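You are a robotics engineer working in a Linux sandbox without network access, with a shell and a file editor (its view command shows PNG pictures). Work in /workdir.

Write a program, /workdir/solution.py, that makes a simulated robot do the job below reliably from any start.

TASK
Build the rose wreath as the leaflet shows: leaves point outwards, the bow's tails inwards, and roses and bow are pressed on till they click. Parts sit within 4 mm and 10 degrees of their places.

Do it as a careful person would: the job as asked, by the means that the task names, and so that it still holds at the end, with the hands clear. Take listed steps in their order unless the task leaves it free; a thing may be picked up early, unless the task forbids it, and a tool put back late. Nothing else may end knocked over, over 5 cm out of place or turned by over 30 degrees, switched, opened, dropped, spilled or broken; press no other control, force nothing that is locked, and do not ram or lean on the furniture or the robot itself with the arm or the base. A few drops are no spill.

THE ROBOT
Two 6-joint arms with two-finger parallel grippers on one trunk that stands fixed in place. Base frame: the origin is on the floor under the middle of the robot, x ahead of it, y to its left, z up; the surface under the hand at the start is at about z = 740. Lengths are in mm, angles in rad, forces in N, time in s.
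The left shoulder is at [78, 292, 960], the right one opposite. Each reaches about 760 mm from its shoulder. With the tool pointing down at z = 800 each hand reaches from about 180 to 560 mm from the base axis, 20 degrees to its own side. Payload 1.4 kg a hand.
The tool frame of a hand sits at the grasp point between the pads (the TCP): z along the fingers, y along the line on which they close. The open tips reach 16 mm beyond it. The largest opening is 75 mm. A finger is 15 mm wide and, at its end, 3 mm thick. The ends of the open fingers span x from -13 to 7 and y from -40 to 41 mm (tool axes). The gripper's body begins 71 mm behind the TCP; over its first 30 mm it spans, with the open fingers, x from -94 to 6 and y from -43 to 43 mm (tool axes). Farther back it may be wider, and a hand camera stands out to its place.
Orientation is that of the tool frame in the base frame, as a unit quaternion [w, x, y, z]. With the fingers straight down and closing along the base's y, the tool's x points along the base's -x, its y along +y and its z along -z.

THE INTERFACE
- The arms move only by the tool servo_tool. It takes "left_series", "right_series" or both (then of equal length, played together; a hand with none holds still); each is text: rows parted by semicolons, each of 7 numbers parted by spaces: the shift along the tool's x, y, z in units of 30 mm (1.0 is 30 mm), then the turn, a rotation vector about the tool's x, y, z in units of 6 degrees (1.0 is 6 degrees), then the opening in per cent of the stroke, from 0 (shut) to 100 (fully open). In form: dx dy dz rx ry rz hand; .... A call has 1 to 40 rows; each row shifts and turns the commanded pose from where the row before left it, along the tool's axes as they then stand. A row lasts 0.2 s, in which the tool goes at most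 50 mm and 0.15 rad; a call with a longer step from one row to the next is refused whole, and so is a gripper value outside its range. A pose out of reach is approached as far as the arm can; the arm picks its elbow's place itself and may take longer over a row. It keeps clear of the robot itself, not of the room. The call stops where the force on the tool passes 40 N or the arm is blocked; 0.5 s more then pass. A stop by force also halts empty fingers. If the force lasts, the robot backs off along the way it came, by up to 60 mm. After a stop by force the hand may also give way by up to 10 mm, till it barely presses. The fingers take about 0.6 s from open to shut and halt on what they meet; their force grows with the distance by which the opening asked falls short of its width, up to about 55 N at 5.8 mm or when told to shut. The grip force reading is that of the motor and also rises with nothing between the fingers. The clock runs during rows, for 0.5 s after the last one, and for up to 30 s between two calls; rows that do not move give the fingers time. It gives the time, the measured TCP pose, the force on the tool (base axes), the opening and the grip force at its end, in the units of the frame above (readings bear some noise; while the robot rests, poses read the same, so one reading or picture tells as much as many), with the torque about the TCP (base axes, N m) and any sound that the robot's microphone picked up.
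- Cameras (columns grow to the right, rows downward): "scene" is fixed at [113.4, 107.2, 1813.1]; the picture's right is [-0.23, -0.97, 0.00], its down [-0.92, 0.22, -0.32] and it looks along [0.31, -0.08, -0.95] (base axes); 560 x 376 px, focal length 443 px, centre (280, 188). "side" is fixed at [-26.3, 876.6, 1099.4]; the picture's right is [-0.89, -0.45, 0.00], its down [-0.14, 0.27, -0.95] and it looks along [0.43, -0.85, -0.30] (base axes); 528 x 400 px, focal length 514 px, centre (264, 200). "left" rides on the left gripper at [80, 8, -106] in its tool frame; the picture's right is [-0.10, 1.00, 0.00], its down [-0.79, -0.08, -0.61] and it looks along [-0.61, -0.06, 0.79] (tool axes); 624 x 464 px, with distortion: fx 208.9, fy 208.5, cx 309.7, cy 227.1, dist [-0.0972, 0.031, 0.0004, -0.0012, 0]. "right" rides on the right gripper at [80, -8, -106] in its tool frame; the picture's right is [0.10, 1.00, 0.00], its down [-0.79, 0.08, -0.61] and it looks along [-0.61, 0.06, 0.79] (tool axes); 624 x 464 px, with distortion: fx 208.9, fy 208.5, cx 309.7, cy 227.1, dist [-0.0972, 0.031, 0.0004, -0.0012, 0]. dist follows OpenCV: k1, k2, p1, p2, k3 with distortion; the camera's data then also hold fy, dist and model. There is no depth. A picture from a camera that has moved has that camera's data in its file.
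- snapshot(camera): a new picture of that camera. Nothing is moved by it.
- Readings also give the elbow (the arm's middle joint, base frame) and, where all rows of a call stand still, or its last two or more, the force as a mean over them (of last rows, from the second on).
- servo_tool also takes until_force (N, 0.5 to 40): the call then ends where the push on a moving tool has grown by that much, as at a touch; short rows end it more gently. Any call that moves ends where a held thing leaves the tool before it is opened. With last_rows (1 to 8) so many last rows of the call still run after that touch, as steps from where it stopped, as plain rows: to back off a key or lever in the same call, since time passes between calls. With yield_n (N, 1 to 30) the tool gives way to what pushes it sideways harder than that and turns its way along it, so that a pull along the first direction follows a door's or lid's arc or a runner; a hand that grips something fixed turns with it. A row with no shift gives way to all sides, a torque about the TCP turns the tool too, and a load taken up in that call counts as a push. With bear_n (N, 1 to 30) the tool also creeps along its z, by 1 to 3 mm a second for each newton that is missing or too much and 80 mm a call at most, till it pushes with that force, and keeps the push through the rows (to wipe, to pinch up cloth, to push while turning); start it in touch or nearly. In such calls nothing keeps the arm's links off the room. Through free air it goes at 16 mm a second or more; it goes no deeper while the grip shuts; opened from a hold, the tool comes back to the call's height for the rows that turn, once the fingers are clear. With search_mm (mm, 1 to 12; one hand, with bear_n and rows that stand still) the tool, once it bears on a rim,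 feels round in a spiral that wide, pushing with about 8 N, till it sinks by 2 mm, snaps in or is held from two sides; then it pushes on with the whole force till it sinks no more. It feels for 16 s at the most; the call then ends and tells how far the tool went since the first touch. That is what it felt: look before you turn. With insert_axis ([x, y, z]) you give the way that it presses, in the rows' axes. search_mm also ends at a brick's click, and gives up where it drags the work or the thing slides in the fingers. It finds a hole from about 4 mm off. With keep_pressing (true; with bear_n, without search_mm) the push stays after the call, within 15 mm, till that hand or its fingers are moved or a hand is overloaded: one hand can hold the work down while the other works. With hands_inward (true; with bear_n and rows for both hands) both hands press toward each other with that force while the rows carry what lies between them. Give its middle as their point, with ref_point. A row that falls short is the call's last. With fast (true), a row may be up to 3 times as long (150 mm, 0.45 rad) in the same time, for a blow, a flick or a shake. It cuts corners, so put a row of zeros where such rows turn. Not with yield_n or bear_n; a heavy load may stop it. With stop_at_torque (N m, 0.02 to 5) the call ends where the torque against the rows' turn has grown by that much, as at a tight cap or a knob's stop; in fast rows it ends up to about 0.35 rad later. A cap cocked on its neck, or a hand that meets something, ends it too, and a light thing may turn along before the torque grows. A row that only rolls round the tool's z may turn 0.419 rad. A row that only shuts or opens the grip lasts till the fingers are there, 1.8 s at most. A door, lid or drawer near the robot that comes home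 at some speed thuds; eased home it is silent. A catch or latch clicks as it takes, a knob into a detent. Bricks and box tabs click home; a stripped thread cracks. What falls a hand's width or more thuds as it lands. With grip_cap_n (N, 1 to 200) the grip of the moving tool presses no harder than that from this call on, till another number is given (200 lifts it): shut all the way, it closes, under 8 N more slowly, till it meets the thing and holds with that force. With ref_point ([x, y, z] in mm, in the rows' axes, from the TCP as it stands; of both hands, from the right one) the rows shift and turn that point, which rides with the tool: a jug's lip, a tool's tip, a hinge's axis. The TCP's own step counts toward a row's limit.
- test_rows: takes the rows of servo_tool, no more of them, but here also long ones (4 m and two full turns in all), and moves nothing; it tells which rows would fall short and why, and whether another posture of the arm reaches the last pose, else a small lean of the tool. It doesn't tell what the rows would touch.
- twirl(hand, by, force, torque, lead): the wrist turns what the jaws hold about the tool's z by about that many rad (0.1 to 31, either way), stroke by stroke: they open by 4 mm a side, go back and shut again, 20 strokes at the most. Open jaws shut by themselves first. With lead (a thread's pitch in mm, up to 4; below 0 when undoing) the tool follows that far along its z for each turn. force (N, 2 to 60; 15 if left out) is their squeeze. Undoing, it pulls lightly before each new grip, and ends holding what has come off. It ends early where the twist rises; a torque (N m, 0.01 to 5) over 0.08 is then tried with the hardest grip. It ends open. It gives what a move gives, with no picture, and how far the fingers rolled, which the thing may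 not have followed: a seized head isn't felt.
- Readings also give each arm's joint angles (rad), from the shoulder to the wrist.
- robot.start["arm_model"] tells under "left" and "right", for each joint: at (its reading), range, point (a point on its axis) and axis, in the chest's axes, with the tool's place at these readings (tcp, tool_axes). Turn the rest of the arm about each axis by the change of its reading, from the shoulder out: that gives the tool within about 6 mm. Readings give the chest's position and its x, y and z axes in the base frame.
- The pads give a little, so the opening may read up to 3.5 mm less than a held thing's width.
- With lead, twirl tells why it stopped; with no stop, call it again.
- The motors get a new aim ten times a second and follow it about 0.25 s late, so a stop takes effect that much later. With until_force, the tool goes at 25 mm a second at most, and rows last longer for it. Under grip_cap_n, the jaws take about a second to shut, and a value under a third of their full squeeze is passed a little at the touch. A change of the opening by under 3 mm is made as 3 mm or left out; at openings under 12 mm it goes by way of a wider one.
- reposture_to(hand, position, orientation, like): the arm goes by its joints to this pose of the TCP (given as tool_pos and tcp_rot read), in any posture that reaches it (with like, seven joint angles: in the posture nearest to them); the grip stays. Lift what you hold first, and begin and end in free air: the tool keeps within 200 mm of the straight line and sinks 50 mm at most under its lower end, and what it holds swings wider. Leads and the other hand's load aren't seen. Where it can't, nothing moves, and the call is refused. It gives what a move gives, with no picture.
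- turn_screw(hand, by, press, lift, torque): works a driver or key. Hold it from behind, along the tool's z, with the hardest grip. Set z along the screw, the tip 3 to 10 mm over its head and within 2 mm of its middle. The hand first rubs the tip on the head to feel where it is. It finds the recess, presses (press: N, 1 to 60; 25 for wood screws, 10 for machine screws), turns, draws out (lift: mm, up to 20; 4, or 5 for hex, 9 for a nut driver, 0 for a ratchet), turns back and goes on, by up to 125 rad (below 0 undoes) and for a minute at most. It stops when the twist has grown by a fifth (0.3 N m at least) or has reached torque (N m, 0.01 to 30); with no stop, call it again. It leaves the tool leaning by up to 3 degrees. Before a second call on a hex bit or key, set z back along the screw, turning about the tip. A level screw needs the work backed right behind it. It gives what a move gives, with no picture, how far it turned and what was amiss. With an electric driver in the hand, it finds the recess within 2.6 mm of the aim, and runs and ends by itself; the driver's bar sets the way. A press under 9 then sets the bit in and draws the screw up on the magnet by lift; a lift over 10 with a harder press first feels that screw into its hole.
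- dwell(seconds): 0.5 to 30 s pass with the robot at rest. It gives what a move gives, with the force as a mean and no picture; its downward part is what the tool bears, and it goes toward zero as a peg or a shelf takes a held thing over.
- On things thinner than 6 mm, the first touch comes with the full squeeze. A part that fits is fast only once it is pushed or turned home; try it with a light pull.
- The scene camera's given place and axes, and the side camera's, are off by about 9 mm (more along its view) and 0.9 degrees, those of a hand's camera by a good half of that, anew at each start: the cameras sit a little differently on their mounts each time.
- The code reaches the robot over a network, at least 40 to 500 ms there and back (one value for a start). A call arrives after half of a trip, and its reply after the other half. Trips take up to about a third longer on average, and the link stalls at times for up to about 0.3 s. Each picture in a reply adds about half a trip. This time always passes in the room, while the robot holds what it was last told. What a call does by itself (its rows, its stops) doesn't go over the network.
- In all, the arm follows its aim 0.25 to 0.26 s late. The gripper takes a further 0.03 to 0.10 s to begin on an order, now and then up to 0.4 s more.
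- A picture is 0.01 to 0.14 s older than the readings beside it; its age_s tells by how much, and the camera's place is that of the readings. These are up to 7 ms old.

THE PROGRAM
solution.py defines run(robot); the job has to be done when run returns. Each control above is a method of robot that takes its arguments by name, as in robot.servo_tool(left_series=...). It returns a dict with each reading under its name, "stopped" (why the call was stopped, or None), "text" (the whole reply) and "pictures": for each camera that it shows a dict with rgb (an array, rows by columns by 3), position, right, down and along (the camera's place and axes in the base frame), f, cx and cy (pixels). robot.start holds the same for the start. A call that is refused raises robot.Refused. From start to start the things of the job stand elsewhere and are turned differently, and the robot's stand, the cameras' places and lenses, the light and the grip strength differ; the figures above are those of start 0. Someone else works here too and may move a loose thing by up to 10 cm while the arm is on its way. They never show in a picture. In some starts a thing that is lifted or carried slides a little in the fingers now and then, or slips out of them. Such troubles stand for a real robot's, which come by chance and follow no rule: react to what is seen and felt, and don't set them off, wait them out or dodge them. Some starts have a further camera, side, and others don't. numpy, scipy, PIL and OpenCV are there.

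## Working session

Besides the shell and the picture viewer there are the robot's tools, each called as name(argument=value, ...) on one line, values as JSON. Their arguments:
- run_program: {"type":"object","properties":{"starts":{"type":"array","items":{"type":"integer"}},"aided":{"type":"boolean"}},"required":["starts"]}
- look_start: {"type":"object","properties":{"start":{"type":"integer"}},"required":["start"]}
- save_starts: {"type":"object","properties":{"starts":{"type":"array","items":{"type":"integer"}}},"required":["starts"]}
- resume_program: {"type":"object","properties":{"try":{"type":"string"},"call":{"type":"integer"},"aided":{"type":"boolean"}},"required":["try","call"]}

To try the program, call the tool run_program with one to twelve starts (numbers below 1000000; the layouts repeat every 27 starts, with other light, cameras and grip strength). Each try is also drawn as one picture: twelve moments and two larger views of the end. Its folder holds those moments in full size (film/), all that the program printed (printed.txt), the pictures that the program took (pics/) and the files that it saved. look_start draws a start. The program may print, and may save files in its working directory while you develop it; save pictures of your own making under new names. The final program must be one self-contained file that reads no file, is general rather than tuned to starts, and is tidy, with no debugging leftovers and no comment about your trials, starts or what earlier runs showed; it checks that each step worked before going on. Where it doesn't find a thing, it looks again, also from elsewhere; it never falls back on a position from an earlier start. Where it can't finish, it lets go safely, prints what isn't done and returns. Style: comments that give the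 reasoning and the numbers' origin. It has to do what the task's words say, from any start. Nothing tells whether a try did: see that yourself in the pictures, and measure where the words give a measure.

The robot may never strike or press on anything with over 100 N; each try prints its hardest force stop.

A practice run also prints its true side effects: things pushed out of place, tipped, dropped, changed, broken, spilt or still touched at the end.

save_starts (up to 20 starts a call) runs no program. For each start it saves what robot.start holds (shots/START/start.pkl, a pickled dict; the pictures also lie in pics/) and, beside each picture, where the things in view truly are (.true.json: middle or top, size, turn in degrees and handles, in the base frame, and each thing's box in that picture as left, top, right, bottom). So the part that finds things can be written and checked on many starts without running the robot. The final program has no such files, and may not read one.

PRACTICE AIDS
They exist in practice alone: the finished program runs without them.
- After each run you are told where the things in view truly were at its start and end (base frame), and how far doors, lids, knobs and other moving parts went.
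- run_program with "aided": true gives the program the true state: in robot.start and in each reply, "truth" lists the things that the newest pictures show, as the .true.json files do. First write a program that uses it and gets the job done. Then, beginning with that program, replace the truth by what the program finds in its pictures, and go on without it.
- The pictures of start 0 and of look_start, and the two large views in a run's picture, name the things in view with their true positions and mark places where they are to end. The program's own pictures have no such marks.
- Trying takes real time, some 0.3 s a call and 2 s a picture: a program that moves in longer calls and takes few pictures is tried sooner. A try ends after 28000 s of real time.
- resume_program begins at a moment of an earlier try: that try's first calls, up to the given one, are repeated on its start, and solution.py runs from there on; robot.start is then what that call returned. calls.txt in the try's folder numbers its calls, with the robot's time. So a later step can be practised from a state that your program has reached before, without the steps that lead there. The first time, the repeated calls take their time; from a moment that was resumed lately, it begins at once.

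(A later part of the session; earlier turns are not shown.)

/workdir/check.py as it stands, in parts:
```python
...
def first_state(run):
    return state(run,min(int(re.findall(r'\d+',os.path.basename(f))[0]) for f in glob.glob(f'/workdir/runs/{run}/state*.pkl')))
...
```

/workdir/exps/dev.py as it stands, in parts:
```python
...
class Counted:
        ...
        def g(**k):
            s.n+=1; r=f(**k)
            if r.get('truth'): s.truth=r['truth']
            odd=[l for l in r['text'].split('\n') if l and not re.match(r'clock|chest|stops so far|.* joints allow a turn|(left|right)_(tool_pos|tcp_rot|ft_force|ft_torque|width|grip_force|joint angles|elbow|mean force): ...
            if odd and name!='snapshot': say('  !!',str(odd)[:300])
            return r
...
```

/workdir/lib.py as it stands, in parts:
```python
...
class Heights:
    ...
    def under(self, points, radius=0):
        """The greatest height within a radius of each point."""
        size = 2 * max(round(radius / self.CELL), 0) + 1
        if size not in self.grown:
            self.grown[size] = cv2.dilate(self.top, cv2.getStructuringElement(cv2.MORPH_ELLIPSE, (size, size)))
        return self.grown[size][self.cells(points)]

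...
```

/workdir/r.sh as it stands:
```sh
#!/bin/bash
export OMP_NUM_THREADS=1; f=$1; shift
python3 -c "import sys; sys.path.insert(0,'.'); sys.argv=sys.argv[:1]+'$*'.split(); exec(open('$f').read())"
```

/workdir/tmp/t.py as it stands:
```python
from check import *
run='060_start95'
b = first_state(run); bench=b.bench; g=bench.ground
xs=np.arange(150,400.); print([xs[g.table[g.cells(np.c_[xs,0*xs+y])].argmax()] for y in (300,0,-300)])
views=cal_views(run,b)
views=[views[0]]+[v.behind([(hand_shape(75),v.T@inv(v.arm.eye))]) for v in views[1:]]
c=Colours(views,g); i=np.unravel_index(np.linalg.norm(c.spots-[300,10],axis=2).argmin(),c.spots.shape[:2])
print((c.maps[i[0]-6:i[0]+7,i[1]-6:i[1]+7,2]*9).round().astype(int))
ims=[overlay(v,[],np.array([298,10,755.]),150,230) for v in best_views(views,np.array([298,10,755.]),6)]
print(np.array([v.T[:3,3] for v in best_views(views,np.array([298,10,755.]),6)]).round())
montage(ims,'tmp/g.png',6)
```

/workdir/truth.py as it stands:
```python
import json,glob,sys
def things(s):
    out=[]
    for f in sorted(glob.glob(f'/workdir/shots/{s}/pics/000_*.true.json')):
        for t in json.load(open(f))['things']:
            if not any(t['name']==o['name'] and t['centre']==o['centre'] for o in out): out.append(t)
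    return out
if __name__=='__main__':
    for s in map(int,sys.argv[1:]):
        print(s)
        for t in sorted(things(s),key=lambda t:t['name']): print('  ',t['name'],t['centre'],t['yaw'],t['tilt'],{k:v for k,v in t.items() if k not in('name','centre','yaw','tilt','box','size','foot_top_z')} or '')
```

View /workdir/tmp/g.png

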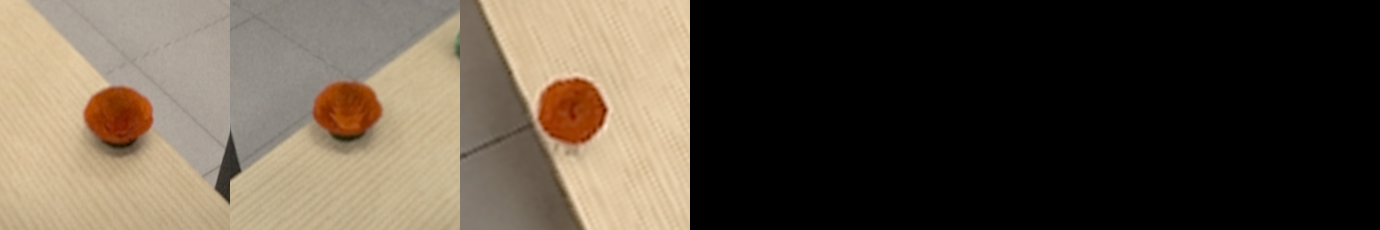

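```bash
cd /workdir; cat >> tmp/t.py <<'E'
print((g.under(c.spots)[i[0]-6:i[0]+7,i[1]-8:i[1]+9]-740).astype(int)); print(bench.calibration.boards)
im=np.dstack([np.clip((g.top-740)*2,0,255), g.table*120, g.table*0]).astype(np.uint8)
cv2.imwrite('tmp/g.png', im[::-1,::-1])
E
./r.sh tmp/t.py | tail -16
```

```text
 [ 186. -225. 1787.]]
[[ 0  0  0  0 90 90 90 90 90 90 90 90 90 90  0  0  0]
 [ 0  0  0  0 90 90 90 90 90 90 90 90 90 90  0  0  0]
 [ 0  0  0  0 90 90 90 90 90 90 90 90 90 90  0  0  0]
 [ 0  0  0  0 90 90 90 90 90 90 90 90 90 90  0  0  0]
 [ 0  0  0  0 90 90 90 90 90 90 90 90 90 90  0  0  0]
 [ 0  0  0  0 90 90 90 90 90 90 90 90 90 90  0  0  0]
 [ 0  0  0  0 90 90 90 90 90 90 90 90 90 90  0  0  0]
 [ 0  0  0  0 90 90 90 90 90 90 90 90 90 90  0  0  0]
 [ 0  0  0  0 90 90 90 90 90 90 90 90 90 90  0  0  0]
 [ 0  0  0  0 90 90 90 90 90 90 90 90 90 90  0  0  0]
 [ 0  0  0  0  0  0  0  0  0  0  0  0  0  0  0  0  0]
 [ 0  0  0  0  0  0  0  0  0  0  0  0  0  0  0  0  0]
 [ 0  0  0  0  0  0  0  0  0  0  0  0  0  0  0  0  0]]
[[ 448.78  330.19    0.14]
 [ 470.03 -273.53   -0.02]]
```

View /workdir/tmp/g.png

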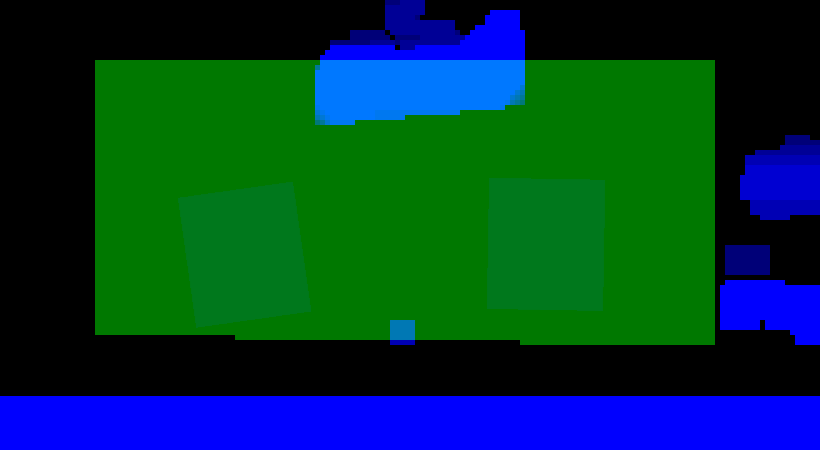

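```bash
cd /workdir; cat > tmp/t.py <<'E'
from check import *
for run in sorted(glob.glob('runs/05[6-9]_*')+glob.glob('runs/060*')):
    run=run.split('/')[1]
    try: b=first_state(run)
    except Exception: continue
    g=b.bench.ground; B=b.bench.calibration.boards
    t=np.uint8(g.top>775); t[:56]=0
    n,lab,st,c=cv2.connectedComponentsWithStats(t); out=[]
    for k in range(1,n):
        P=np.argwhere(lab==k)*2+g.CORNER
        near=P[P[:,0]<B[:,0].max()+130]
        if not len(near): continue
        d=np.maximum(near[:,1]-B[0,1],B[1,1]-near[:,1]).min()-115
        if d<200: out.append('%s..%s d%d h%d'%(P.min(0).astype(int),P.max(0).astype(int),d,g.top[lab==k].max()-740))
    if out: print(run,int(run.split('start')[1])%27,out)
E
./r.sh tmp/t.py
```

```text
060_start95 14 ['[270 -10]..[318  38] d-416 h90']
```

```bash
cd /workdir && ls && wc -l src/* && cat exps/x.py && cat final.py
```

```text
arcs.py
ba.py
ba_run.py
build.py
cal1.py
cal2.py
cal3.py
check.py
dev.py
ed.py
exps
final.py
findtest.py
fing.py
fit_leaf.py
fit_rb.py
hard.py
kin0.py
leaves.py
lg.sh
lib.py
log.sh
mkset.py
montage.py
pics
plot.py
pushes.py
r.sh
raw.py
reach.py
reach2.py
rect.py
refind.py
roses.py
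runs
seen.py
shapefit.py
shapes0.py
shots
side.py
solution.py
src
src_056
src_057
src_058
src_059
src_060
src_old2
src_old3
sset.py
start0
t_.py
tmp
truth.py
v.py
verd.py
views.py
why.py
wit.py
   194 src/a_base.py
   233 src/b_arm.py
   337 src/c_vision.py
   141 src/d_shapes.py
   128 src/e_calib.py
   111 src/f_space.py
   226 src/fa_find.py
   305 src/g_grasps.py
   281 src/h_bench.py
   170 src/i_wreath.py
   218 src/j_fitting.py
   382 src/k_build.py
  2726 total
_cp=checkpoint
def checkpoint(b):
    _cp(b)
    if ROBOT.n>2400: print('cut off'); raise Trouble('dev limit')
FORCED=[3.0]
# final.py: solution.py without any development lines
import glob,re
src=''
for f in sorted(glob.glob('/workdir/src/*.py')):
    src+=''.join(l for l in open(f) if '#DEV' not in l).rstrip('\n')+'\n\n\n'
src=src.rstrip('\n')+'\n'
compile(src,'solution.py','exec'); assert not re.search(r'\b(say|mark|checkpoint)\(|DEV',src)
open('/workdir/solution.py','w').write(src); print(len(src.split('\n')),'lines, longest',max(map(len,src.split('\n'))))
```

```bash
cd /workdir && cat src/fa_find.py
```

```text
# ---------------------------------------------------------------- finding the parts

ARCS, ROSES = ("looped", "plain"), ("orange", "white")
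NAMES = {"looped": "looped arc", "plain": "plain arc", "leaf": "leaf", "orange": "orange rose", "white": "white rose", "bow": "bow"}
FOUND, SURE = 0.53, 0.63  # qualities of a find: the right part and pose get 0.55 to 0.9, anything else less
STOCK = {"looped": 1, "plain": 3, "bow": 1, "orange": 3, "white": 3, "leaf": 5}
# The tilts, in degrees about its x and y, in which a part stays on a flat top or (the leaf, upright) in a slot.
RESTS = {"looped": [(0, 0)], "plain": [(0, 0)], "bow": [(0, 0)], "leaf": [(0, 34), (0, 34), (0, 0), (61, 1), (-61, 1), (0, -167)],
         **dict.fromkeys(ROSES, [(0, 0), (0, 64), (0, 180)])}


def slotted(shape, T):
    """Only a slot keeps a leaf upright."""
    return (shape is SHAPES["leaf"]) & (T[..., 2, 2] > 0.98)


def resting(shape, R, places, ground):
    """Poses with these turns, their middles over these places, lowered onto the ground."""
    T = stack(R, at_height(places, 0)) @ pose(None, -shape.middle)
    rises = [(ground.under(world) - world[..., 2]).max(1) for world in (spread_out(some, shape.sparse) for some in batches(T, 500))]
    T[:, 2, 3] += np.where(slotted(shape, T), ground.under(T[:, :3, 3]) - T[:, 2, 3], np.concatenate(rises))
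    return T


def best_views(views, point, count):
    """The pictures that show a point largest, and from different sides."""
    views = [view for view in views if view.sees(point + circle(12, 0, 4))[1].all()]
    offsets = np.array([view.T[:3, 3] - point for view in views]).reshape(-1, 3)
    worth, chosen = np.array([view.focal[0] for view in views]) / np.linalg.norm(offsets, axis=1), []
    for _ in range(min(count, len(views))):
        chosen.append(worth.argmax())
        worth *= ramp(np.linalg.norm(unit(offsets) - unit(offsets[chosen[-1]]), axis=1), -0.2, 0.7)
        worth[chosen] = 0
    return [views[i] for i in chosen]


def cover(shape, views, point, blur):
    """A function that rates many poses at once, in pictures blurred by so many mm.

    Half is for the shape lying on its colours, and half for their ending where it does, in twelve directions."""
    (corners, inward), ways, layers = shape.corners, circle(1, 0)[:, :2].astype(np.float32), []
    for view in views:
        scale = view.focal[0] / np.linalg.norm(view.T[:3, 3] - point)
        either = np.max([view.paint(name) for name in shape.spots], 0)
        # One piece of a thing may hide another, so any of its colours counts for something; hidden pixels tell nothing.
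        images = [either] + [cv2.addWeighted(either, 0.6, view.paint(name), 0.4, 0) for name in shape.spots]
        images = [cv2.GaussianBlur(np.where(view.hidden, np.uint8(110), image), (0, 0), max(0.3, blur * scale)) for image in images]
        layers.append((view, images, ways * ((1 + blur) * scale + 0.7)))

    def score(T):
        total = 0
        for view, (either, *images), steps in layers:
            local = inv(view.T) @ T
            total += sum(sample(image, view.pixels(spread_out(local, points))).sum(1) for image, points in zip(images, shape.spots.values())) / 70
            pixels = view.pixels(spread_out(local, corners)).astype(np.float32)
            last = (ways @ pixels.transpose(0, 2, 1)).argmax(2)
            ends = np.take_along_axis(pixels, last[..., None], 1)
            within = view.pixels((corners + (3 + blur) * inward)[last] @ local[:, :3, :3].transpose(0, 2, 1) + local[:, None, :3, 3])
            total += (np.maximum(sample(either, ends - steps), sample(either, within)) - sample(either, ends + steps)).mean(1)
        return total / (2 * 255 * len(views))

    return lambda T: np.concatenate([score(some) for some in batches(T, 800)])


def fitted(shape, T, views):
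    """A guess fitted from a rough pose, with its quality: how well edges and colours bear it out, from 0 to 1."""
    guess = Guess(shape, T, loose(3, 3 / shape.size), views)
    fit([guess], (6, 4, 3, 2, 2), [loose(0.7, 0.002)] * len(views))
    covers = [cover(shape, [view], guess.pivot, 0)(guess.T[None])[0] for view in guess.views]
    sights = unit(apply(inv(guess.T), np.array([view.T[:3, 3] for view in views])) - shape.middle)
    weights = (np.abs(sights @ shape.normals.T) @ shape.areas) ** 2  # a picture that shows a blade edge on tells little
    guess.quality = np.sqrt(max(weights @ covers / weights.sum(), 0) * (weights @ guess.met) / max(weights @ guess.shown, 10 * weights.mean()))
    return guess


def search(kinds, point, reach, views, ground, hints=()):
    """The part that best explains the pictures near a point: its quality from 0 to 1, its kind and its pose.

    Random poses are scored by the colours under them, the best are bred for a few rounds, and the last ones are fitted."""
    rng, shape, count = np.random.default_rng(1), SHAPES[kinds[-1]], 6000
    tilts = at_height(rng.choice(RESTS[kinds[0]], count) * DEG, 0)
    leans = rng.normal(size=(count, 3)) * rng.choice([0, 0, 0.2, 0.3 if kinds[0] in ARCS else 0.8], (count, 1))
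    R = Rotation.from_rotvec(np.outer(rng.uniform(0, 2 * np.pi, count), UP)) * Rotation.from_rotvec(leans) * Rotation.from_rotvec(tilts)
    T = resting(shape, R.as_matrix(), point[:2] + rng.uniform(-reach, reach, (count, 2)), ground)
    keys = np.array([[0, 0, 0], [0, 0, 30]]) if kinds[0] in ROSES else thin(shape.sparse, 30)
    for step, kept in ((3.5, 40), (2.8, 28), (2.2, 20), (1.7, 14), (1.3, 10), (1, 8), (0, 6)):
        scores = cover(shape, views, point, 0.7 * step)(T)
        lowered = resting(shape, T[:, :3, :3], spread_out(T, shape.middle[None])[:, 0, :2], ground)
        scores -= np.minimum(0.008 * np.abs(T - lowered)[:, 2, 3], 0.04 if kinds[0] == "leaf" else 0.2)
        places, tilts, best = spread_out(T, keys), tilt_of(T), []
        for _ in range(kept):
            best.append(scores.argmax())
            # The survivors are to differ from each other, in their tilts too.
            scores -= np.linalg.norm(places - places[best[-1]], axis=2).mean(1) < 9
            scores -= (np.abs(tilts - tilts[best[-1]]) < 0.5) * (0.2 if kinds[0] in ROSES else 0.02)
        T = T[best]
        if step:
            moves = rng.normal(size=(kept, 50, 6)) * step * np.r_[1, 1, 0.7, np.array([0.8, 0.8, 1.2]) / shape.size]
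            moves[:, 0] = 0
            middles = spread_out(T, shape.middle[None])
            R = Rotation.from_rotvec(moves[..., 3:].reshape(-1, 3)).as_matrix().reshape(kept, -1, 3, 3) @ T[:, None, :3, :3]
            T = stack(R, middles + moves[..., :3]).reshape(-1, 4, 4) @ pose(None, -shape.middle)
            if kinds[0] in ARCS:  # an arc may also slide along its ring
                T = T @ stack(Rotation.from_rotvec(np.outer(rng.permutation(moves[..., 0].ravel()) / 35 * moves.any(2).ravel(), UP)).as_matrix(), 0 * UP)
    scores, found = cover(shape, views, point, 0)(T), {}
    for kind in kinds:
        guesses = [fitted(SHAPES[kind], start, views[:4]) for start in [*T[scores > scores.max() - (0.08 if kind in ARCS else 0.25)], *hints]]
        guesses.append(fitted(SHAPES[kind], max(guesses, key=lambda guess: guess.quality).T, views[:4]))
        found[kind] = max(guesses, key=lambda guess: guess.quality)
        search.last = [(round(float(g.quality), 2), kind[0], round(np.nan_to_num(tilt_of(g.T)) / DEG)) for g in guesses]  #DEV
    # Two kinds of arc differ only in pegs, slots and loop: the right one has more of its outline on edges.
    kind = max(found, key=lambda kind: found[kind].met.sum())
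    sideways = kind == "leaf" and abs(found[kind].T[2, 1]) > 0.7  # from above, such a leaf is little more than a line
    return max(guess.quality for guess in found.values()) + 0.1 * sideways, kind, found[kind].T


class Colours:
    """For each spot of the table, how well the pictures agree that something of each colour lies on it."""

    def __init__(self, views, ground):
        self.spots = grid(np.arange(130, 860, 5), np.arange(-700, 760, 5)).reshape(146, -1, 2)
        level = ground.under(self.spots)
        points = np.array([np.dstack([self.spots, np.minimum(level, BOARD_TOP) + height]) for height in (7, 14, 21)])
        totals, weights = np.zeros(points.shape[:3] + (len(PAINTS),)), np.full(points.shape[:3], 0.15)
        for view in views:
            pixels, seen = view.sees(points)
            rays = points - view.T[:3, 3]
            seen &= ground.table[ground.cells(points + rays * (TABLE - 15 - points[..., 2:]) / rays[..., 2:])]  # the floor's colours mislead
            weight = seen * view.focal[0] / np.linalg.norm(rays, axis=3)
            totals += weight[..., None] * sample(np.dstack([view.paint(name) for name in PAINTS]), pixels) / 255
            weights += weight
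        self.maps = ramp((totals / weights[..., None]).max(0), 0.2, 1) * ((level < BOARD_TOP + 10) & ground.table[ground.cells(self.spots)])[..., None]

    def erase(self, points, radius):
        near = np.zeros(self.spots.shape[:2], np.uint8)
        for x, y in ((points[:, :2] - self.spots[0, 0]) / 5).round().astype(int).tolist():
            cv2.circle(near, (y, x), round(radius / 5), 1, -1)
        self.maps[near > 0] = 0

    def peak(self, paint, size):
        heat = cv2.GaussianBlur(self.maps[..., PAINTS.index(paint)], (0, 0), size / 5)
        return heat.max(), self.spots[np.unravel_index(heat.argmax(), heat.shape)]


def table_top(views, boards, spots):
    """Which of some spots lie within the table's edges.  The floor may look much like it, but not just like it."""
    points, votes, weights = np.dstack([spots, np.full(spots.shape[:2], TABLE)]), 0, 0.05
    for view in views:
        pixels, seen = view.sees(points)
        weight = seen * unit(view.T[:3, 3] - points)[..., 2] ** 2
        votes, weights = votes + weight * view.like(["table"], pixels)[0], weights + weight
    covered = np.any([(np.abs((spots - place[:2]) @ rot_z(place[2])[:2, :2]) < BOARD_HALF + 5).all(2) for place in boards], 0)
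    bare = (votes / weights > 0.65) | covered
    # The table's front passes for its top in places, so the front edge is the line that has the most bare spots behind it.
    front, edges = (spots[..., 0] < boards[:, 0].min()) & (np.abs(spots[..., 1] - boards[:, 1].mean()) < 400), []
    for angle in np.arange(-15, 15, 0.5):
        depths = spots @ polar(1, angle)
        order = np.argsort(-depths[front])
        gains = np.cumsum(bare[front][order] - 0.5)
        edges.append((gains.max(), depths >= depths[front][order][gains.argmax()]))
    behind = max(edges, key=lambda edge: edge[0])[1]
    labels = cv2.connectedComponents(cv2.morphologyEx(np.uint8(bare & behind), cv2.MORPH_OPEN, np.ones((3, 3))), connectivity=4)[1]
    corners = cv2.boxPoints(cv2.minAreaRect(cv2.findNonZero(np.uint8(np.isin(labels, labels[covered]) & (labels > 0)))))
    return cv2.fillConvexPoly(np.zeros(bare.shape, np.uint8), corners.round().astype(int), 1) & behind


def map_table(views, boards):
    """The heights of the boards and of all tall things: whatever no picture sees the bare top through."""
    ground = Heights().including([(BOARD, lying(place)) for place in boards])
    step, levels = 5, np.arange(0, 330, 15)
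    spots = ground.CORNER + ground.CELL * np.moveaxis(np.indices(ground.SIZE // step), 0, 2) * step
    points = np.array([np.dstack([spots, np.full(spots.shape[:2], TABLE + level)]) for level in levels], np.float32)
    empty, table = np.zeros(points.shape[:3], np.uint8), table_top(views, boards, spots)
    for view in views:
        bare = np.uint8(255) * (view.paint("wood") > 128)
        for place in boards:
            BOARD.draw(view, lying(place), bare, value=255)
        pixels, seen = view.sees(points)
        empty += seen & (sample(cv2.erode(bare, np.ones((3, 3))), pixels) > 128)
    tall = np.cumprod(empty == 0, 0).sum(0).astype(np.float32) * levels[1] * table
    tall[spots[..., 0] < boards[:, 0].min() - BOARD_HALF[0] - 40] = 0
    # The parts' own blobs are lower and narrower than this; they are found and mapped one by one.
    tall = cv2.morphologyEx(tall * (tall > 50), cv2.MORPH_OPEN, np.ones((3, 3)))
    # Wood-coloured print lets a picture see through a thing, so dents are filled.
    tall = cv2.dilate(np.where(tall > 0, cv2.morphologyEx(tall, cv2.MORPH_CLOSE, np.ones((1, 25))), 0), np.ones((3, 3)))
    # The parts lie within 130 mm of the boards, and may be moved by 100 more; what lies farther off is not touched.
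    reach = np.ptp(boards[:, :2], axis=0) / 2 + BOARD_HALF + 230
    table &= (np.abs(spots - boards[:, :2].mean(0)) < reach).all(2)
    spread = [cv2.resize(image, tuple(ground.SIZE[::-1]), interpolation=cv2.INTER_NEAREST) for image in (tall, table)]
    return Heights(np.maximum(ground.top, TABLE + spread[0]).astype(np.float32), spread[1] > 0)


def find_parts(views, ground, known, missing, closer, add):
    """Look in the pictures for the missing parts, beside the known things; the big ones come first.

    known and missing give the present lists, closer takes near pictures of a point, and add notes a find."""
    colours, doubts = Colours([view.behind(known()) for view in views], ground), []

    def identify(kinds, point, pictures, least):
        things = [(shape, T) for shape, T in known() if np.linalg.norm(apply(T, shape.middle) - point) < 190]
        if len(pictures) < 2:
            return FOUND / 2
        pictures = [view.behind(things) for view in pictures]
        quality, kind, T = search(kinds, point, 35 if kinds is ARCS else 16, pictures, ground.including(things))
        say("  find", kind, point[:2], "heat %.2f quality %.2f" % (heat, quality), "close" * (least == FOUND), getattr(search, "last", 0))  #DEV
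        mark(pictures * (least == FOUND), "find %.2f" % quality, (kind, T))  #DEV
        if quality > least and kind in missing():
            add(kind, T)
        return quality

    for kinds, paint, size in ((ARCS, "green", 20), (["bow"], "red", 12), (["orange"], "orange", 11), (["white"], "white", 11), (["leaf"], "green", 10)):
        left = copy.deepcopy(colours)
        for _ in range(sum(kind in kinds for kind in missing()) + 5):
            for shape, T in known():
                left.erase(apply(T, shape.sparse), 8)
            heat, spot = left.peak(paint, size)
            if heat < (0.12 if kinds is not ARCS else 0.3) or not set(kinds) & set(missing()):
                break
            point = np.r_[spot, ground.under(spot) + 13]
            left.erase(point[None], 2 * size)
            doubts.append((identify(kinds, point, best_views(views, point, 5), SURE) + 0.3 * heat, kinds, point))
    for promise, kinds, point in sorted(doubts, key=lambda doubt: -doubt[0] - (doubt[1] is ARCS)):
        explained = any(np.linalg.norm(apply(T, shape.sparse)[:, :2] - point[:2], axis=1).min() < 8 for shape, T in known())
        if promise > 0.32 and not explained and set(kinds) & set(missing()):
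            with contextlib.suppress(Trouble):
                identify(kinds, point, closer(point, 3), FOUND)
```

```bash
cd /workdir && cat src/k_build.py
```

```text
# ---------------------------------------------------------------- the job

def is_there(guess):
    """Whether a picture bears a guess out, by its edges or else its colours, or shows too little of it to tell."""
    return guess.share > 0.35 or guess.shown.sum() < 40 or cover(guess.shape, guess.views, guess.pivot, 0)(guess.T[None])[0] > 0.6


class Builder:
    """Always works on the leaflet's first unfinished step, one move at a time, from what is known just then."""

    def __init__(self, robot):
        self.bench = Bench(robot)
        self.wreath = Wreath(self.bench)
        self.part = self.origin = None  # the part last handled, and the tool's pose where it was picked up
        self.obstacle = None  # a part that keeps the fingers from another one
        self.mishaps = 0  # with the part that is now in the fingers
        self.step = None  # the leaflet's step that is to be checked once it is done
        self.slides = 0  # attempts to true up the ring

    def loose_parts(self):
        return [part for part in self.bench.parts if not part.seat]

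    def in_the_way(self, part):
        radius = WREATH_RADIUS if self.wreath.arcs else PLACE_RADIUS
        return part is self.obstacle or distances(part, self.wreath.frame[None, :2, 3])[0] < radius and part.setbacks < 4

    def neighbour(self, part, reach):
        """The nearest loose part, or the next one if that has given trouble."""
        gaps = {each: distances(each, part.middle[None, :2])[0] for each in self.loose_parts() if each is not part}
        return min((each for each in gaps if gaps[each] < reach), key=lambda each: gaps[each] + 30 * each.setbacks, default=None)

    def holder(self, part):
        """The shape and pose of the arc or board in whose slot a part stands, if it does."""
        wreath, boards = self.wreath, self.bench.calibration.boards
        for seat in wreath.seats:
            if seat.kind == part.kind == "leaf" and seat.quarter in wreath.arcs and gap(part.T, wreath.place(seat))[0] < TAB:
                return wreath.arcs[seat.quarter].shape, wreath.arcs[seat.quarter].T
        if slotted(part.shape, part.T):
            return BOARD, lying(boards[np.linalg.norm(boards[:, :2] - part.T[:2, 3], axis=1).argmin()])
        return None

    # ---- planning

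    def ways(self, part):
        """All the ways to fit a part: the seat, a leaf's low side, and the poses to go through."""
        seats = [seat for seat in self.wreath.seats if seat.kind == part.kind and not seat.part]
        step = next(seats for seats in self.wreath.steps.values() if any(seat.kind == part.kind and not seat.part for seat in seats))
        places = [(seat, self.wreath.place(seat)) for seat in seats if seat in step]
        if part.kind == "looped":  # any heading will do at which the loop lies on the table
            turned = np.array([places[0][1] @ pose(rot_z(angle * DEG)) for angle in range(0, 360, 15)])
            return [(seats[0], 0, [T]) for T in turned[self.bench.ground.clears(turned, part.shape.sparse, 14, -1)]]
        if part.kind == "leaf":
            tab = pose(None, [0, 0, -TAB])
            return [(seat, side, [T @ pose(leaf_tilt(side)) @ inv(tab), T]) for seat, T in places for side in (-1, 1)]
        return [(seat, 0, [T]) for seat, T in places]

    def planner(self, part, direct):
        bench, middle = self.bench, self.wreath.frame[:3, 3]
        heights, boards = bench.heights(part), bench.calibration.boards
        reserved = Heights(heights.top.copy(), heights.table)
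        reserved.top[reserved.within(middle, PLACE_RADIUS + 6)] = TABLE + 50
        # Parts are put down on, between or just behind the boards, where nothing else is kept.
        places = grid(boards[:, 0].mean() + np.arange(-130, 231, 12), np.arange(boards[1, 1] - 110, boards[0, 1] + 110, 12))
        room = np.maximum(reserved.room(places, TABLE), reserved.room(places, BOARD_TOP))
        size = np.ptp(part.shape.sparse[:, :2], axis=0).max() / 2
        costs = np.where(room > min(size + 4, 40), ramp(room, size + 35, size) + np.linalg.norm(places - middle[:2], axis=1) / 400, np.inf)
        if part is self.obstacle:
            costs[np.linalg.norm(places - part.middle[:2], axis=1) < 100] = np.inf
        spots = []
        while len(spots) < 14 and np.isfinite(costs.min()):
            spots.append([*places[costs.argmin()], costs.min()])
            costs[np.linalg.norm(places - spots[-1][:2], axis=1) < 65] = np.inf
        # Both arms reach the inside of the ring, so an upright part can change hands there.
        if direct and len(self.wreath.arcs) == 4 and part.T[2, 2] > 0.7:
            reserved = Heights(np.where(reserved.within(middle, RING_IN), heights.top, reserved.top), heights.table)
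            spots.append([*middle[:2], 1.2])
        spots, ways = np.reshape(spots, (-1, 3)), self.ways(part)
        spots[:, 2] += 1.5 * (cdist(spots[:, :2], np.reshape(part.stops, (-1, 2))) < 45).sum(1)  # lest it goes round in circles
        return ways, Planner(bench.arms, part, np.array([way[2] for way in ways]), direct, heights, reserved, spots)

    # ---- taking and leaving

    def approach(self, arm, part, T):
        """Bring the tool to a pose at a part.  A last picture on the way in corrects both poses; gives it and the tool's."""
        bench = self.bench
        bench.travel(arm, T @ pose(None, [0, 0, -APPROACH]))
        view = bench.snap(arm)
        guess = Guess(part.shape, part.T, loose(1.5, 0.015), [view.behind(bench.around(part.middle, part))])
        fit([guess], ROUGH)
        say("    before", twist(part.T, guess.T, part.middle)[:3], guess.met.round(), guess.shown.round(), "%.2f" % cover(part.shape, guess.views, part.middle, 0)(guess.T[None])[0])  #DEV
        mark(guess.views, "before", (part.kind, guess.T))  #DEV
        # If it has been found again after a miss, this picture is at fault: a leaf may show edge on, or shine.
        seen, was_missed = is_there(guess), part.missed
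        part.missed = not seen and not was_missed
        if part.missed:
            raise Trouble("the %s may have been moved" % NAMES[part.kind])
        if seen:
            T, part.T = guess.T @ inv(part.T) @ T, guess.T
        arm.go(T @ pose(None, [0, 0, -APPROACH / 2]), 2.5, step=10)
        arm.go(T, 1.5, step=6)
        return view, T

    def push(self, part, arm, T, move):
        """Shove a part with shut fingers.  The joints' friction takes a stroke off its line by up to 5 mm;
        so the stroke is first begun in the air, and then aimed against the error that shows there."""
        arm.opening = 0
        part.pushes, part.fumbles = part.pushes + 1, 0
        over = T @ pose(None, [0, 0, -APPROACH])
        self.bench.travel(arm, shifted(over, -14 * unit(move)))
        trim = arm.stroke(arm.tool, over, 0)
        _, T = self.approach(arm, part, T)
        # The tips brush the table with about 1 N, lest they pass over a blade; a board they would drag along.
        T = shifted(T, -3.5 * UP * (self.bench.ground.under(apply(T, [0, 0, 16]) + np.outer(np.linspace(0, 1, 12), move), 8) < TABLE + 1).all())
        for done in range(3):
            say("    stroke", trim * 1000, (arm.tool - T)[:3, 3] - move * done / 3)  #DEV
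            trim = 0.3 * trim + 0.7 * arm.stroke(shifted(T, move * done / 3), shifted(T, move * (done + 1) / 3), trim)
            if not arm.near(shifted(T, move * (done + 1) / 3), 10):  # something holds the fingers up
                break
            mark([self.bench.snap(arm)], "push", (part.kind, part.T))  #DEV
        part.T = shifted(part.T, unit(move) * max((arm.tool - T)[:3, 3] @ unit(move) - 15, 0))
        arm.go(arm.tool @ pose(None, [0, 0, -APPROACH]), step=8)

    def pick(self, arm, part, grasp, T):
        bench, grasps = self.bench, grasps_of(part.kind)
        arm.opening = grasps.needs[grasp] / 0.75
        view, T = self.approach(arm, part, T)
        self.origin, lay = T, part.T
        miss = (inv(arm.tool) @ T)[:3, 3] * [1, 0, 1]  # the closing fingers take out the rest
        arm.hold = arm.anchor = shifted(inv(grasps.held[grasp].astype(float)), miss)
        arm.load, arm.grasp, self.mishaps = part, grasp, 0
        if np.linalg.norm(miss) < 5:  # else it would be held by its very edge, and fall
            arm.grip(0)
        say("    width", arm.width, grasps.widths[grasp], (inv(T) @ arm.tool)[:3, 3], miss)  #DEV
        if arm.opening == 0 and abs(arm.width + 1 - grasps.widths[grasp]) < 5:  # the pads give a little
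            if not self.holder(part) or self.draw_out(arm, view, *self.holder(part)):
                arm.go(bench.raised(arm, arm.tool, T[2, 3] + 30), step=8)
                held = held_pose(arm, [bench.snap(arm)])
                if is_there(held):
                    arm.hold = arm.anchor = inv(arm.tool) @ held.T
                if is_there(held) or arm.width > 1.5 and not grasps.fits[grasp]:  # held by one blade, a leaf may show edge on
                    part.fumbles = 0
                    return
                arm.go(shifted(T, UP), step=6)
        part.failed.add((arm.side, grasps.grip[grasp]))
        part.fumbles += 1
        self.release(arm)
        part.T = lay
        raise Trouble("the %s was not gripped well" % NAMES[part.kind])

    def draw_out(self, arm, before, shape, T):
        """Draw a leaf out of a thing's slot.  It leans there as far as it can, so it is set upright first: jammed, it would lift the thing."""
        leaf, others = arm.tool @ arm.hold, [thing for thing in self.bench.things() if thing[0] is not shape]

        def in_place(view):
            guess = Guess(shape, T, loose(0.7, 0.003), [view.behind(others)], trust=on_top)
            fit([guess], (2, 2))
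            return guess.share

        for lean in (0, 0), (0, -2.5), (2.5, 0), (-2.5, 0), (0, 2.5):
            R = rot_z(heading_of(leaf)) @ rot(np.r_[lean, 0] * DEG)
            upright = pose(R, apply(leaf, -TAB / 2 * UP) + R @ (TAB / 2 * UP)) @ inv(arm.hold)
            arm.go(upright, step=2, touching=True)
            arm.go(shifted(upright, (TAB + 3) * UP), step=2, touching=True)
            shares = in_place(before), in_place(self.bench.snap(arm))
            say("    drawn out", shares)  #DEV
            if shares[1] > 0.65 * shares[0] - 0.1:
                return True
            arm.go(upright, step=2, touching=True)
        return False

    def release(self, arm):
        part = arm.load
        part.T = arm.tool @ arm.hold
        if arm.opening == 0:
            arm.grip(max(grasps_of(part.kind).needs[arm.grasp], arm.width + 10))
        arm.load = None
        arm.go(arm.tool @ pose(None, [0, 0, -APPROACH]), step=8)

    def put_down(self, arm, T):
        self.bench.travel(arm, self.bench.raised(arm, T, T[2, 3] + 20))
        arm.go(shifted(T, 5 * UP), 2.5, step=8)
        arm.go(T, step=3, touching=True)
        self.release(arm)

    def fetch(self, kind, seats):
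        """Choose a part, one that is in the way if there is any, look at it closely and pick it up."""
        wreath, parts = self.wreath, self.loose_parts()
        parts = [part for part in parts if part.kind != kind and self.in_the_way(part)] or [part for part in parts if part.kind == kind]
        if not parts:
            self.part = None
            self.bench.hunt()
            if any(part.kind == kind for part in self.loose_parts()):
                return
            if kind in self.bench.lost:  # it may be half hidden by a neighbour, where it was last seen
                self.obstacle = self.neighbour(self.bench.lost[kind], 60)
                self.bench.parts.append(self.bench.lost.pop(kind))
            raise Trouble("no %s is found" % NAMES[kind])
        # The farthest part goes first, while there are the most seats to choose from.
        part = self.part = min(parts, key=lambda part: (part is not self.obstacle, part.setbacks // 2, part is not self.part, not self.in_the_way(part),
                                                        -np.linalg.norm(part.middle - wreath.frame[:3, 3])))
        say("FETCH", part.kind, part.middle, "tilt %.0f" % (tilt_of(part.T) / DEG))  #DEV
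        near = [seat for seat in seats if seat.kind == part.kind and kind in ("plain", "leaf")
                and np.linalg.norm(apply(wreath.place(seat), part.shape.middle) - part.middle) < 40]
        views = self.bench.inspect(part, [wreath.place(seat) for seat in near])
        for seat in near:  # after a mishap it may be in its place all the same
            with contextlib.suppress(Trouble):
                if wreath.confirm(seat, part, views):
                    return wreath.fill(seat, part)
        planner = self.planner(part, part.kind == kind)[1]
        cost, arm, grasp, T = planner.plan()
        # A part easily slips from an awkward grasp, so it is rather pushed to where it can be taken well.
        hopeless = arm is None or planner.easiest >= AWKWARD and (arm.side, planner.grasps.grip[grasp]) in part.failed
        hopeless |= part.fumbles >= 2
        poor = hopeless or planner.easiest >= AWKWARD and planner.grasps.costs[grasp] >= 4
        if poor and not self.holder(part) and part.pushes < 2 + hopeless * (1 + part.setbacks):
            outlook, *push = planner.push()
            say("  push %.1f" % outlook, "instead of %.1f" % cost, *([push[0].side, apply(push[1], [0, 0, 16]), push[2], push[1][:3, 2]] if push[0] else []))  #DEV
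            if outlook < (np.inf if hopeless else 11):
                return self.push(part, *push)
        if arm is None:
            self.obstacle = self.neighbour(part, 110)
            raise Trouble("no grasp for the %s" % NAMES[part.kind])
        say("  plan %.1f" % cost, arm.side, "grip", grasps_of(part.kind).grip[grasp], "cost %.1f" % grasps_of(part.kind).costs[grasp], "lean %.0f" % (180 - tilt_of(T) / DEG), "room %.2f" % arm.room(T), "at", part.middle)  #DEV
        self.pick(arm, part, grasp, T)

    def bring(self, arm, kind):
        """Fit the held part if it is due and can be fitted as it is held; else put it down where it can be taken better."""
        part, wreath = arm.load, self.wreath
        ways, planner = self.planner(part, part.kind == kind and self.mishaps < 2)
        cost, _, T, number = planner.deliver(arm, np.array([arm.grasp]), inv(arm.hold)[None], np.zeros(1))
        say("  BRING %.1f" % cost, "seat", None if number is None else (ways[number][0].quarter, ways[number][1]), *([] if T is None else [T[:3, 3], "lean %.0f" % (180 - tilt_of(T) / DEG), "room %.2f" % arm.room(T)]))  #DEV
        if not np.isfinite(cost) or self.mishaps > 3:
            self.put_down(arm, shifted(self.origin, UP))
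            raise Trouble("no place for the %s" % NAMES[part.kind])
        self.obstacle = None
        if number is None:
            part.setbacks += 0.5
            part.stops.append(apply(T @ arm.hold, part.shape.middle)[:2])
            if planner.grasps.costs[arm.grasp] >= AWKWARD:  # if it falls as it lay, something else is tried
                part.failed.add((arm.side, planner.grasps.grip[arm.grasp]))
            return self.put_down(arm, T)
        seat, side, _ = ways[number]
        if kind == "looped":
            wreath.site = T @ arm.hold
            self.put_down(arm, T)
            self.bench.inspect(part)
            if not wreath.holds(seat, part.T):
                raise Trouble("the looped arc does not lie flat in its place")
            return wreath.fill(seat, part)
        fitting, seat.access = Fitting(wreath, arm, seat), (arm, planner.grasps.needs[arm.grasp], inv(wreath.place(seat)) @ T)
        part.failed.add((arm.side, grasps_of(kind).grip[arm.grasp]))  # only matters if it has to be taken again
        if kind == "plain":
            fitting.join_arc()
        elif kind == "leaf":
            fitting.plant_leaf(side)
        else:
            fitting.press_on(T @ arm.hold)
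        part.T = fitting.now
        wreath.fill(seat, part)
        self.release(arm)
        self.check(seat, fitting.views())

    def check(self, seat, views):
        """Make sure of a seat.  A part that is not seen in it from any side is taken again, unless it has clicked on or carries others."""
        wreath, part = self.wreath, seat.part
        if wreath.confirm(seat, part, views) or any(wreath.confirm(seat, part, self.bench.close_views(part.middle, count)) for count in (2, 3)):
            return
        if seat.kind in ("plain", "leaf") and not any(each.host is part for each in self.bench.parts):
            self.part = part
            wreath.empty(seat)
            raise Trouble("the %s does not sit in its place" % NAMES[seat.kind])
        print("In doubt: the %s on quarter %d." % (NAMES[seat.kind], seat.quarter))

    # ---- the whole

    def review(self):
        """Look the whole wreath over, since fitting one part may have disturbed another."""
        self.step = None
        for quarter, arc in self.wreath.arcs.items():
            views = self.bench.close_views(arc.middle)
            for seat in self.wreath.seats:
                if seat.quarter == quarter and seat.part and seat.kind != "looped":
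                    self.check(seat, views)

    def true_up(self):
        """The joints' play lets the ring shear, which takes the last arc up to 4 mm aside; tells whether that had to be put right.

        The arc is slid by its white rose, which can still be gripped as when it was fitted: its neighbours came before it."""
        bench, wreath = self.bench, self.wreath
        seat = next(seat for seat in wreath.steps["the white roses"] if seat.quarter == 2)
        self.check(seat, bench.close_views(wreath.frame[:3, 3]))
        aside = apply(inv(wreath.frame) @ wreath.arcs[2].T, [RING_MID, 0, 0])[1]
        say("  ASIDE %.1f" % aside, shear(bench.robot))  #DEV
        aside += FORCED.pop() if FORCED else 0  #DEV
        if abs(aside) < 1.8 or self.slides == 3:
            return False
        arm, width, tool = seat.access
        self.slides, self.step, arm.opening = self.slides + 1, "the bow", width / 0.75
        bench.travel(arm, wreath.place(seat) @ tool @ pose(None, [0, 0, -APPROACH]))
        if not wreath.confirm(seat, seat.part, [bench.snap(arm)]):
            raise Trouble("the %s is not seen in its place" % NAMES[seat.kind])
        T = wreath.place(seat) @ tool
        arm.go(T, 1.2, step=6)
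        try:
            arm.grip(0)
            arm.go(shifted(T, -aside * wreath.frame[:3, 1]), 0.7, step=1, touching=True)
            say("  slid", -aside, arm.width, (arm.tool - T)[:3, 3] @ wreath.frame[:3, :3])  #DEV
        finally:
            arm.grip(width)
            arm.go(arm.tool @ pose(None, [0, 0, -APPROACH]), step=8)
        return True

    def recover(self):
        """Open a hand that has lost its part; that part is looked for below it."""
        for arm in self.bench.arms:
            if arm.dropped and arm.load:
                part, T = arm.load, arm.tool @ arm.hold
                part.T = resting(part.shape, T[None, :3, :3], apply(T, part.shape.middle)[None, :2], self.bench.ground)[0]
                arm.load = None
                arm.grip(min(grasps_of(part.kind).needs[arm.grasp], 75))
                self.bench.inspect(part)
            arm.dropped = False

    def advance(self):
        """Make one move; tells whether there is more to do."""
        wreath = self.wreath
        self.recover()
        if self.step and self.step not in wreath.undone():
            self.review()
        if not wreath.undone():
            return self.true_up()
        seats = [seat for seat in wreath.steps[wreath.undone()[0]] if not seat.part]
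        holding = [arm for arm in self.bench.arms if arm.load]
        if holding:
            self.step = wreath.undone()[0] if wreath.arcs else None
            self.bring(holding[0], seats[0].kind)
        else:
            if not wreath.arcs:
                wreath.choose_site()
            self.fetch(seats[0].kind, seats)
        return True

    def survey(self):
        self.bench.recount(self.bench.calibrate())
        for _ in range(2):
            if self.bench.missing():
                self.bench.hunt()

    def build(self):
        setbacks = 0
        while setbacks < 60 and not (self.part and self.part.setbacks > 16):
            checkpoint(self)  #DEV
            try:
                if not self.advance():
                    return
            except Trouble as trouble:
                print("Setback:", trouble)
                say("SETBACK", trouble)  #DEV
                setbacks, self.mishaps = setbacks + (1 if self.part else 10), self.mishaps + 1
                if self.part:
                    self.part.setbacks += 1

    def finish(self):
        """Let go of any part where it came from, and take both hands away."""
        for arm in self.bench.arms:
            with contextlib.suppress(Trouble):
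                if arm.load:
                    self.put_down(arm, shifted(self.origin, UP))
        for arm in self.bench.arms:
            with contextlib.suppress(Trouble):
                self.bench.park(arm)
        print("Not done: " + ", ".join(self.wreath.undone()) + "." if self.wreath.undone() else "The wreath is built.")


def run(robot):
    builder = Builder(robot)
    try:
        builder.survey()
        builder.build()
    except (Trouble, robot.Refused) as trouble:
        print("Stopped:", trouble)
    builder.finish()
```

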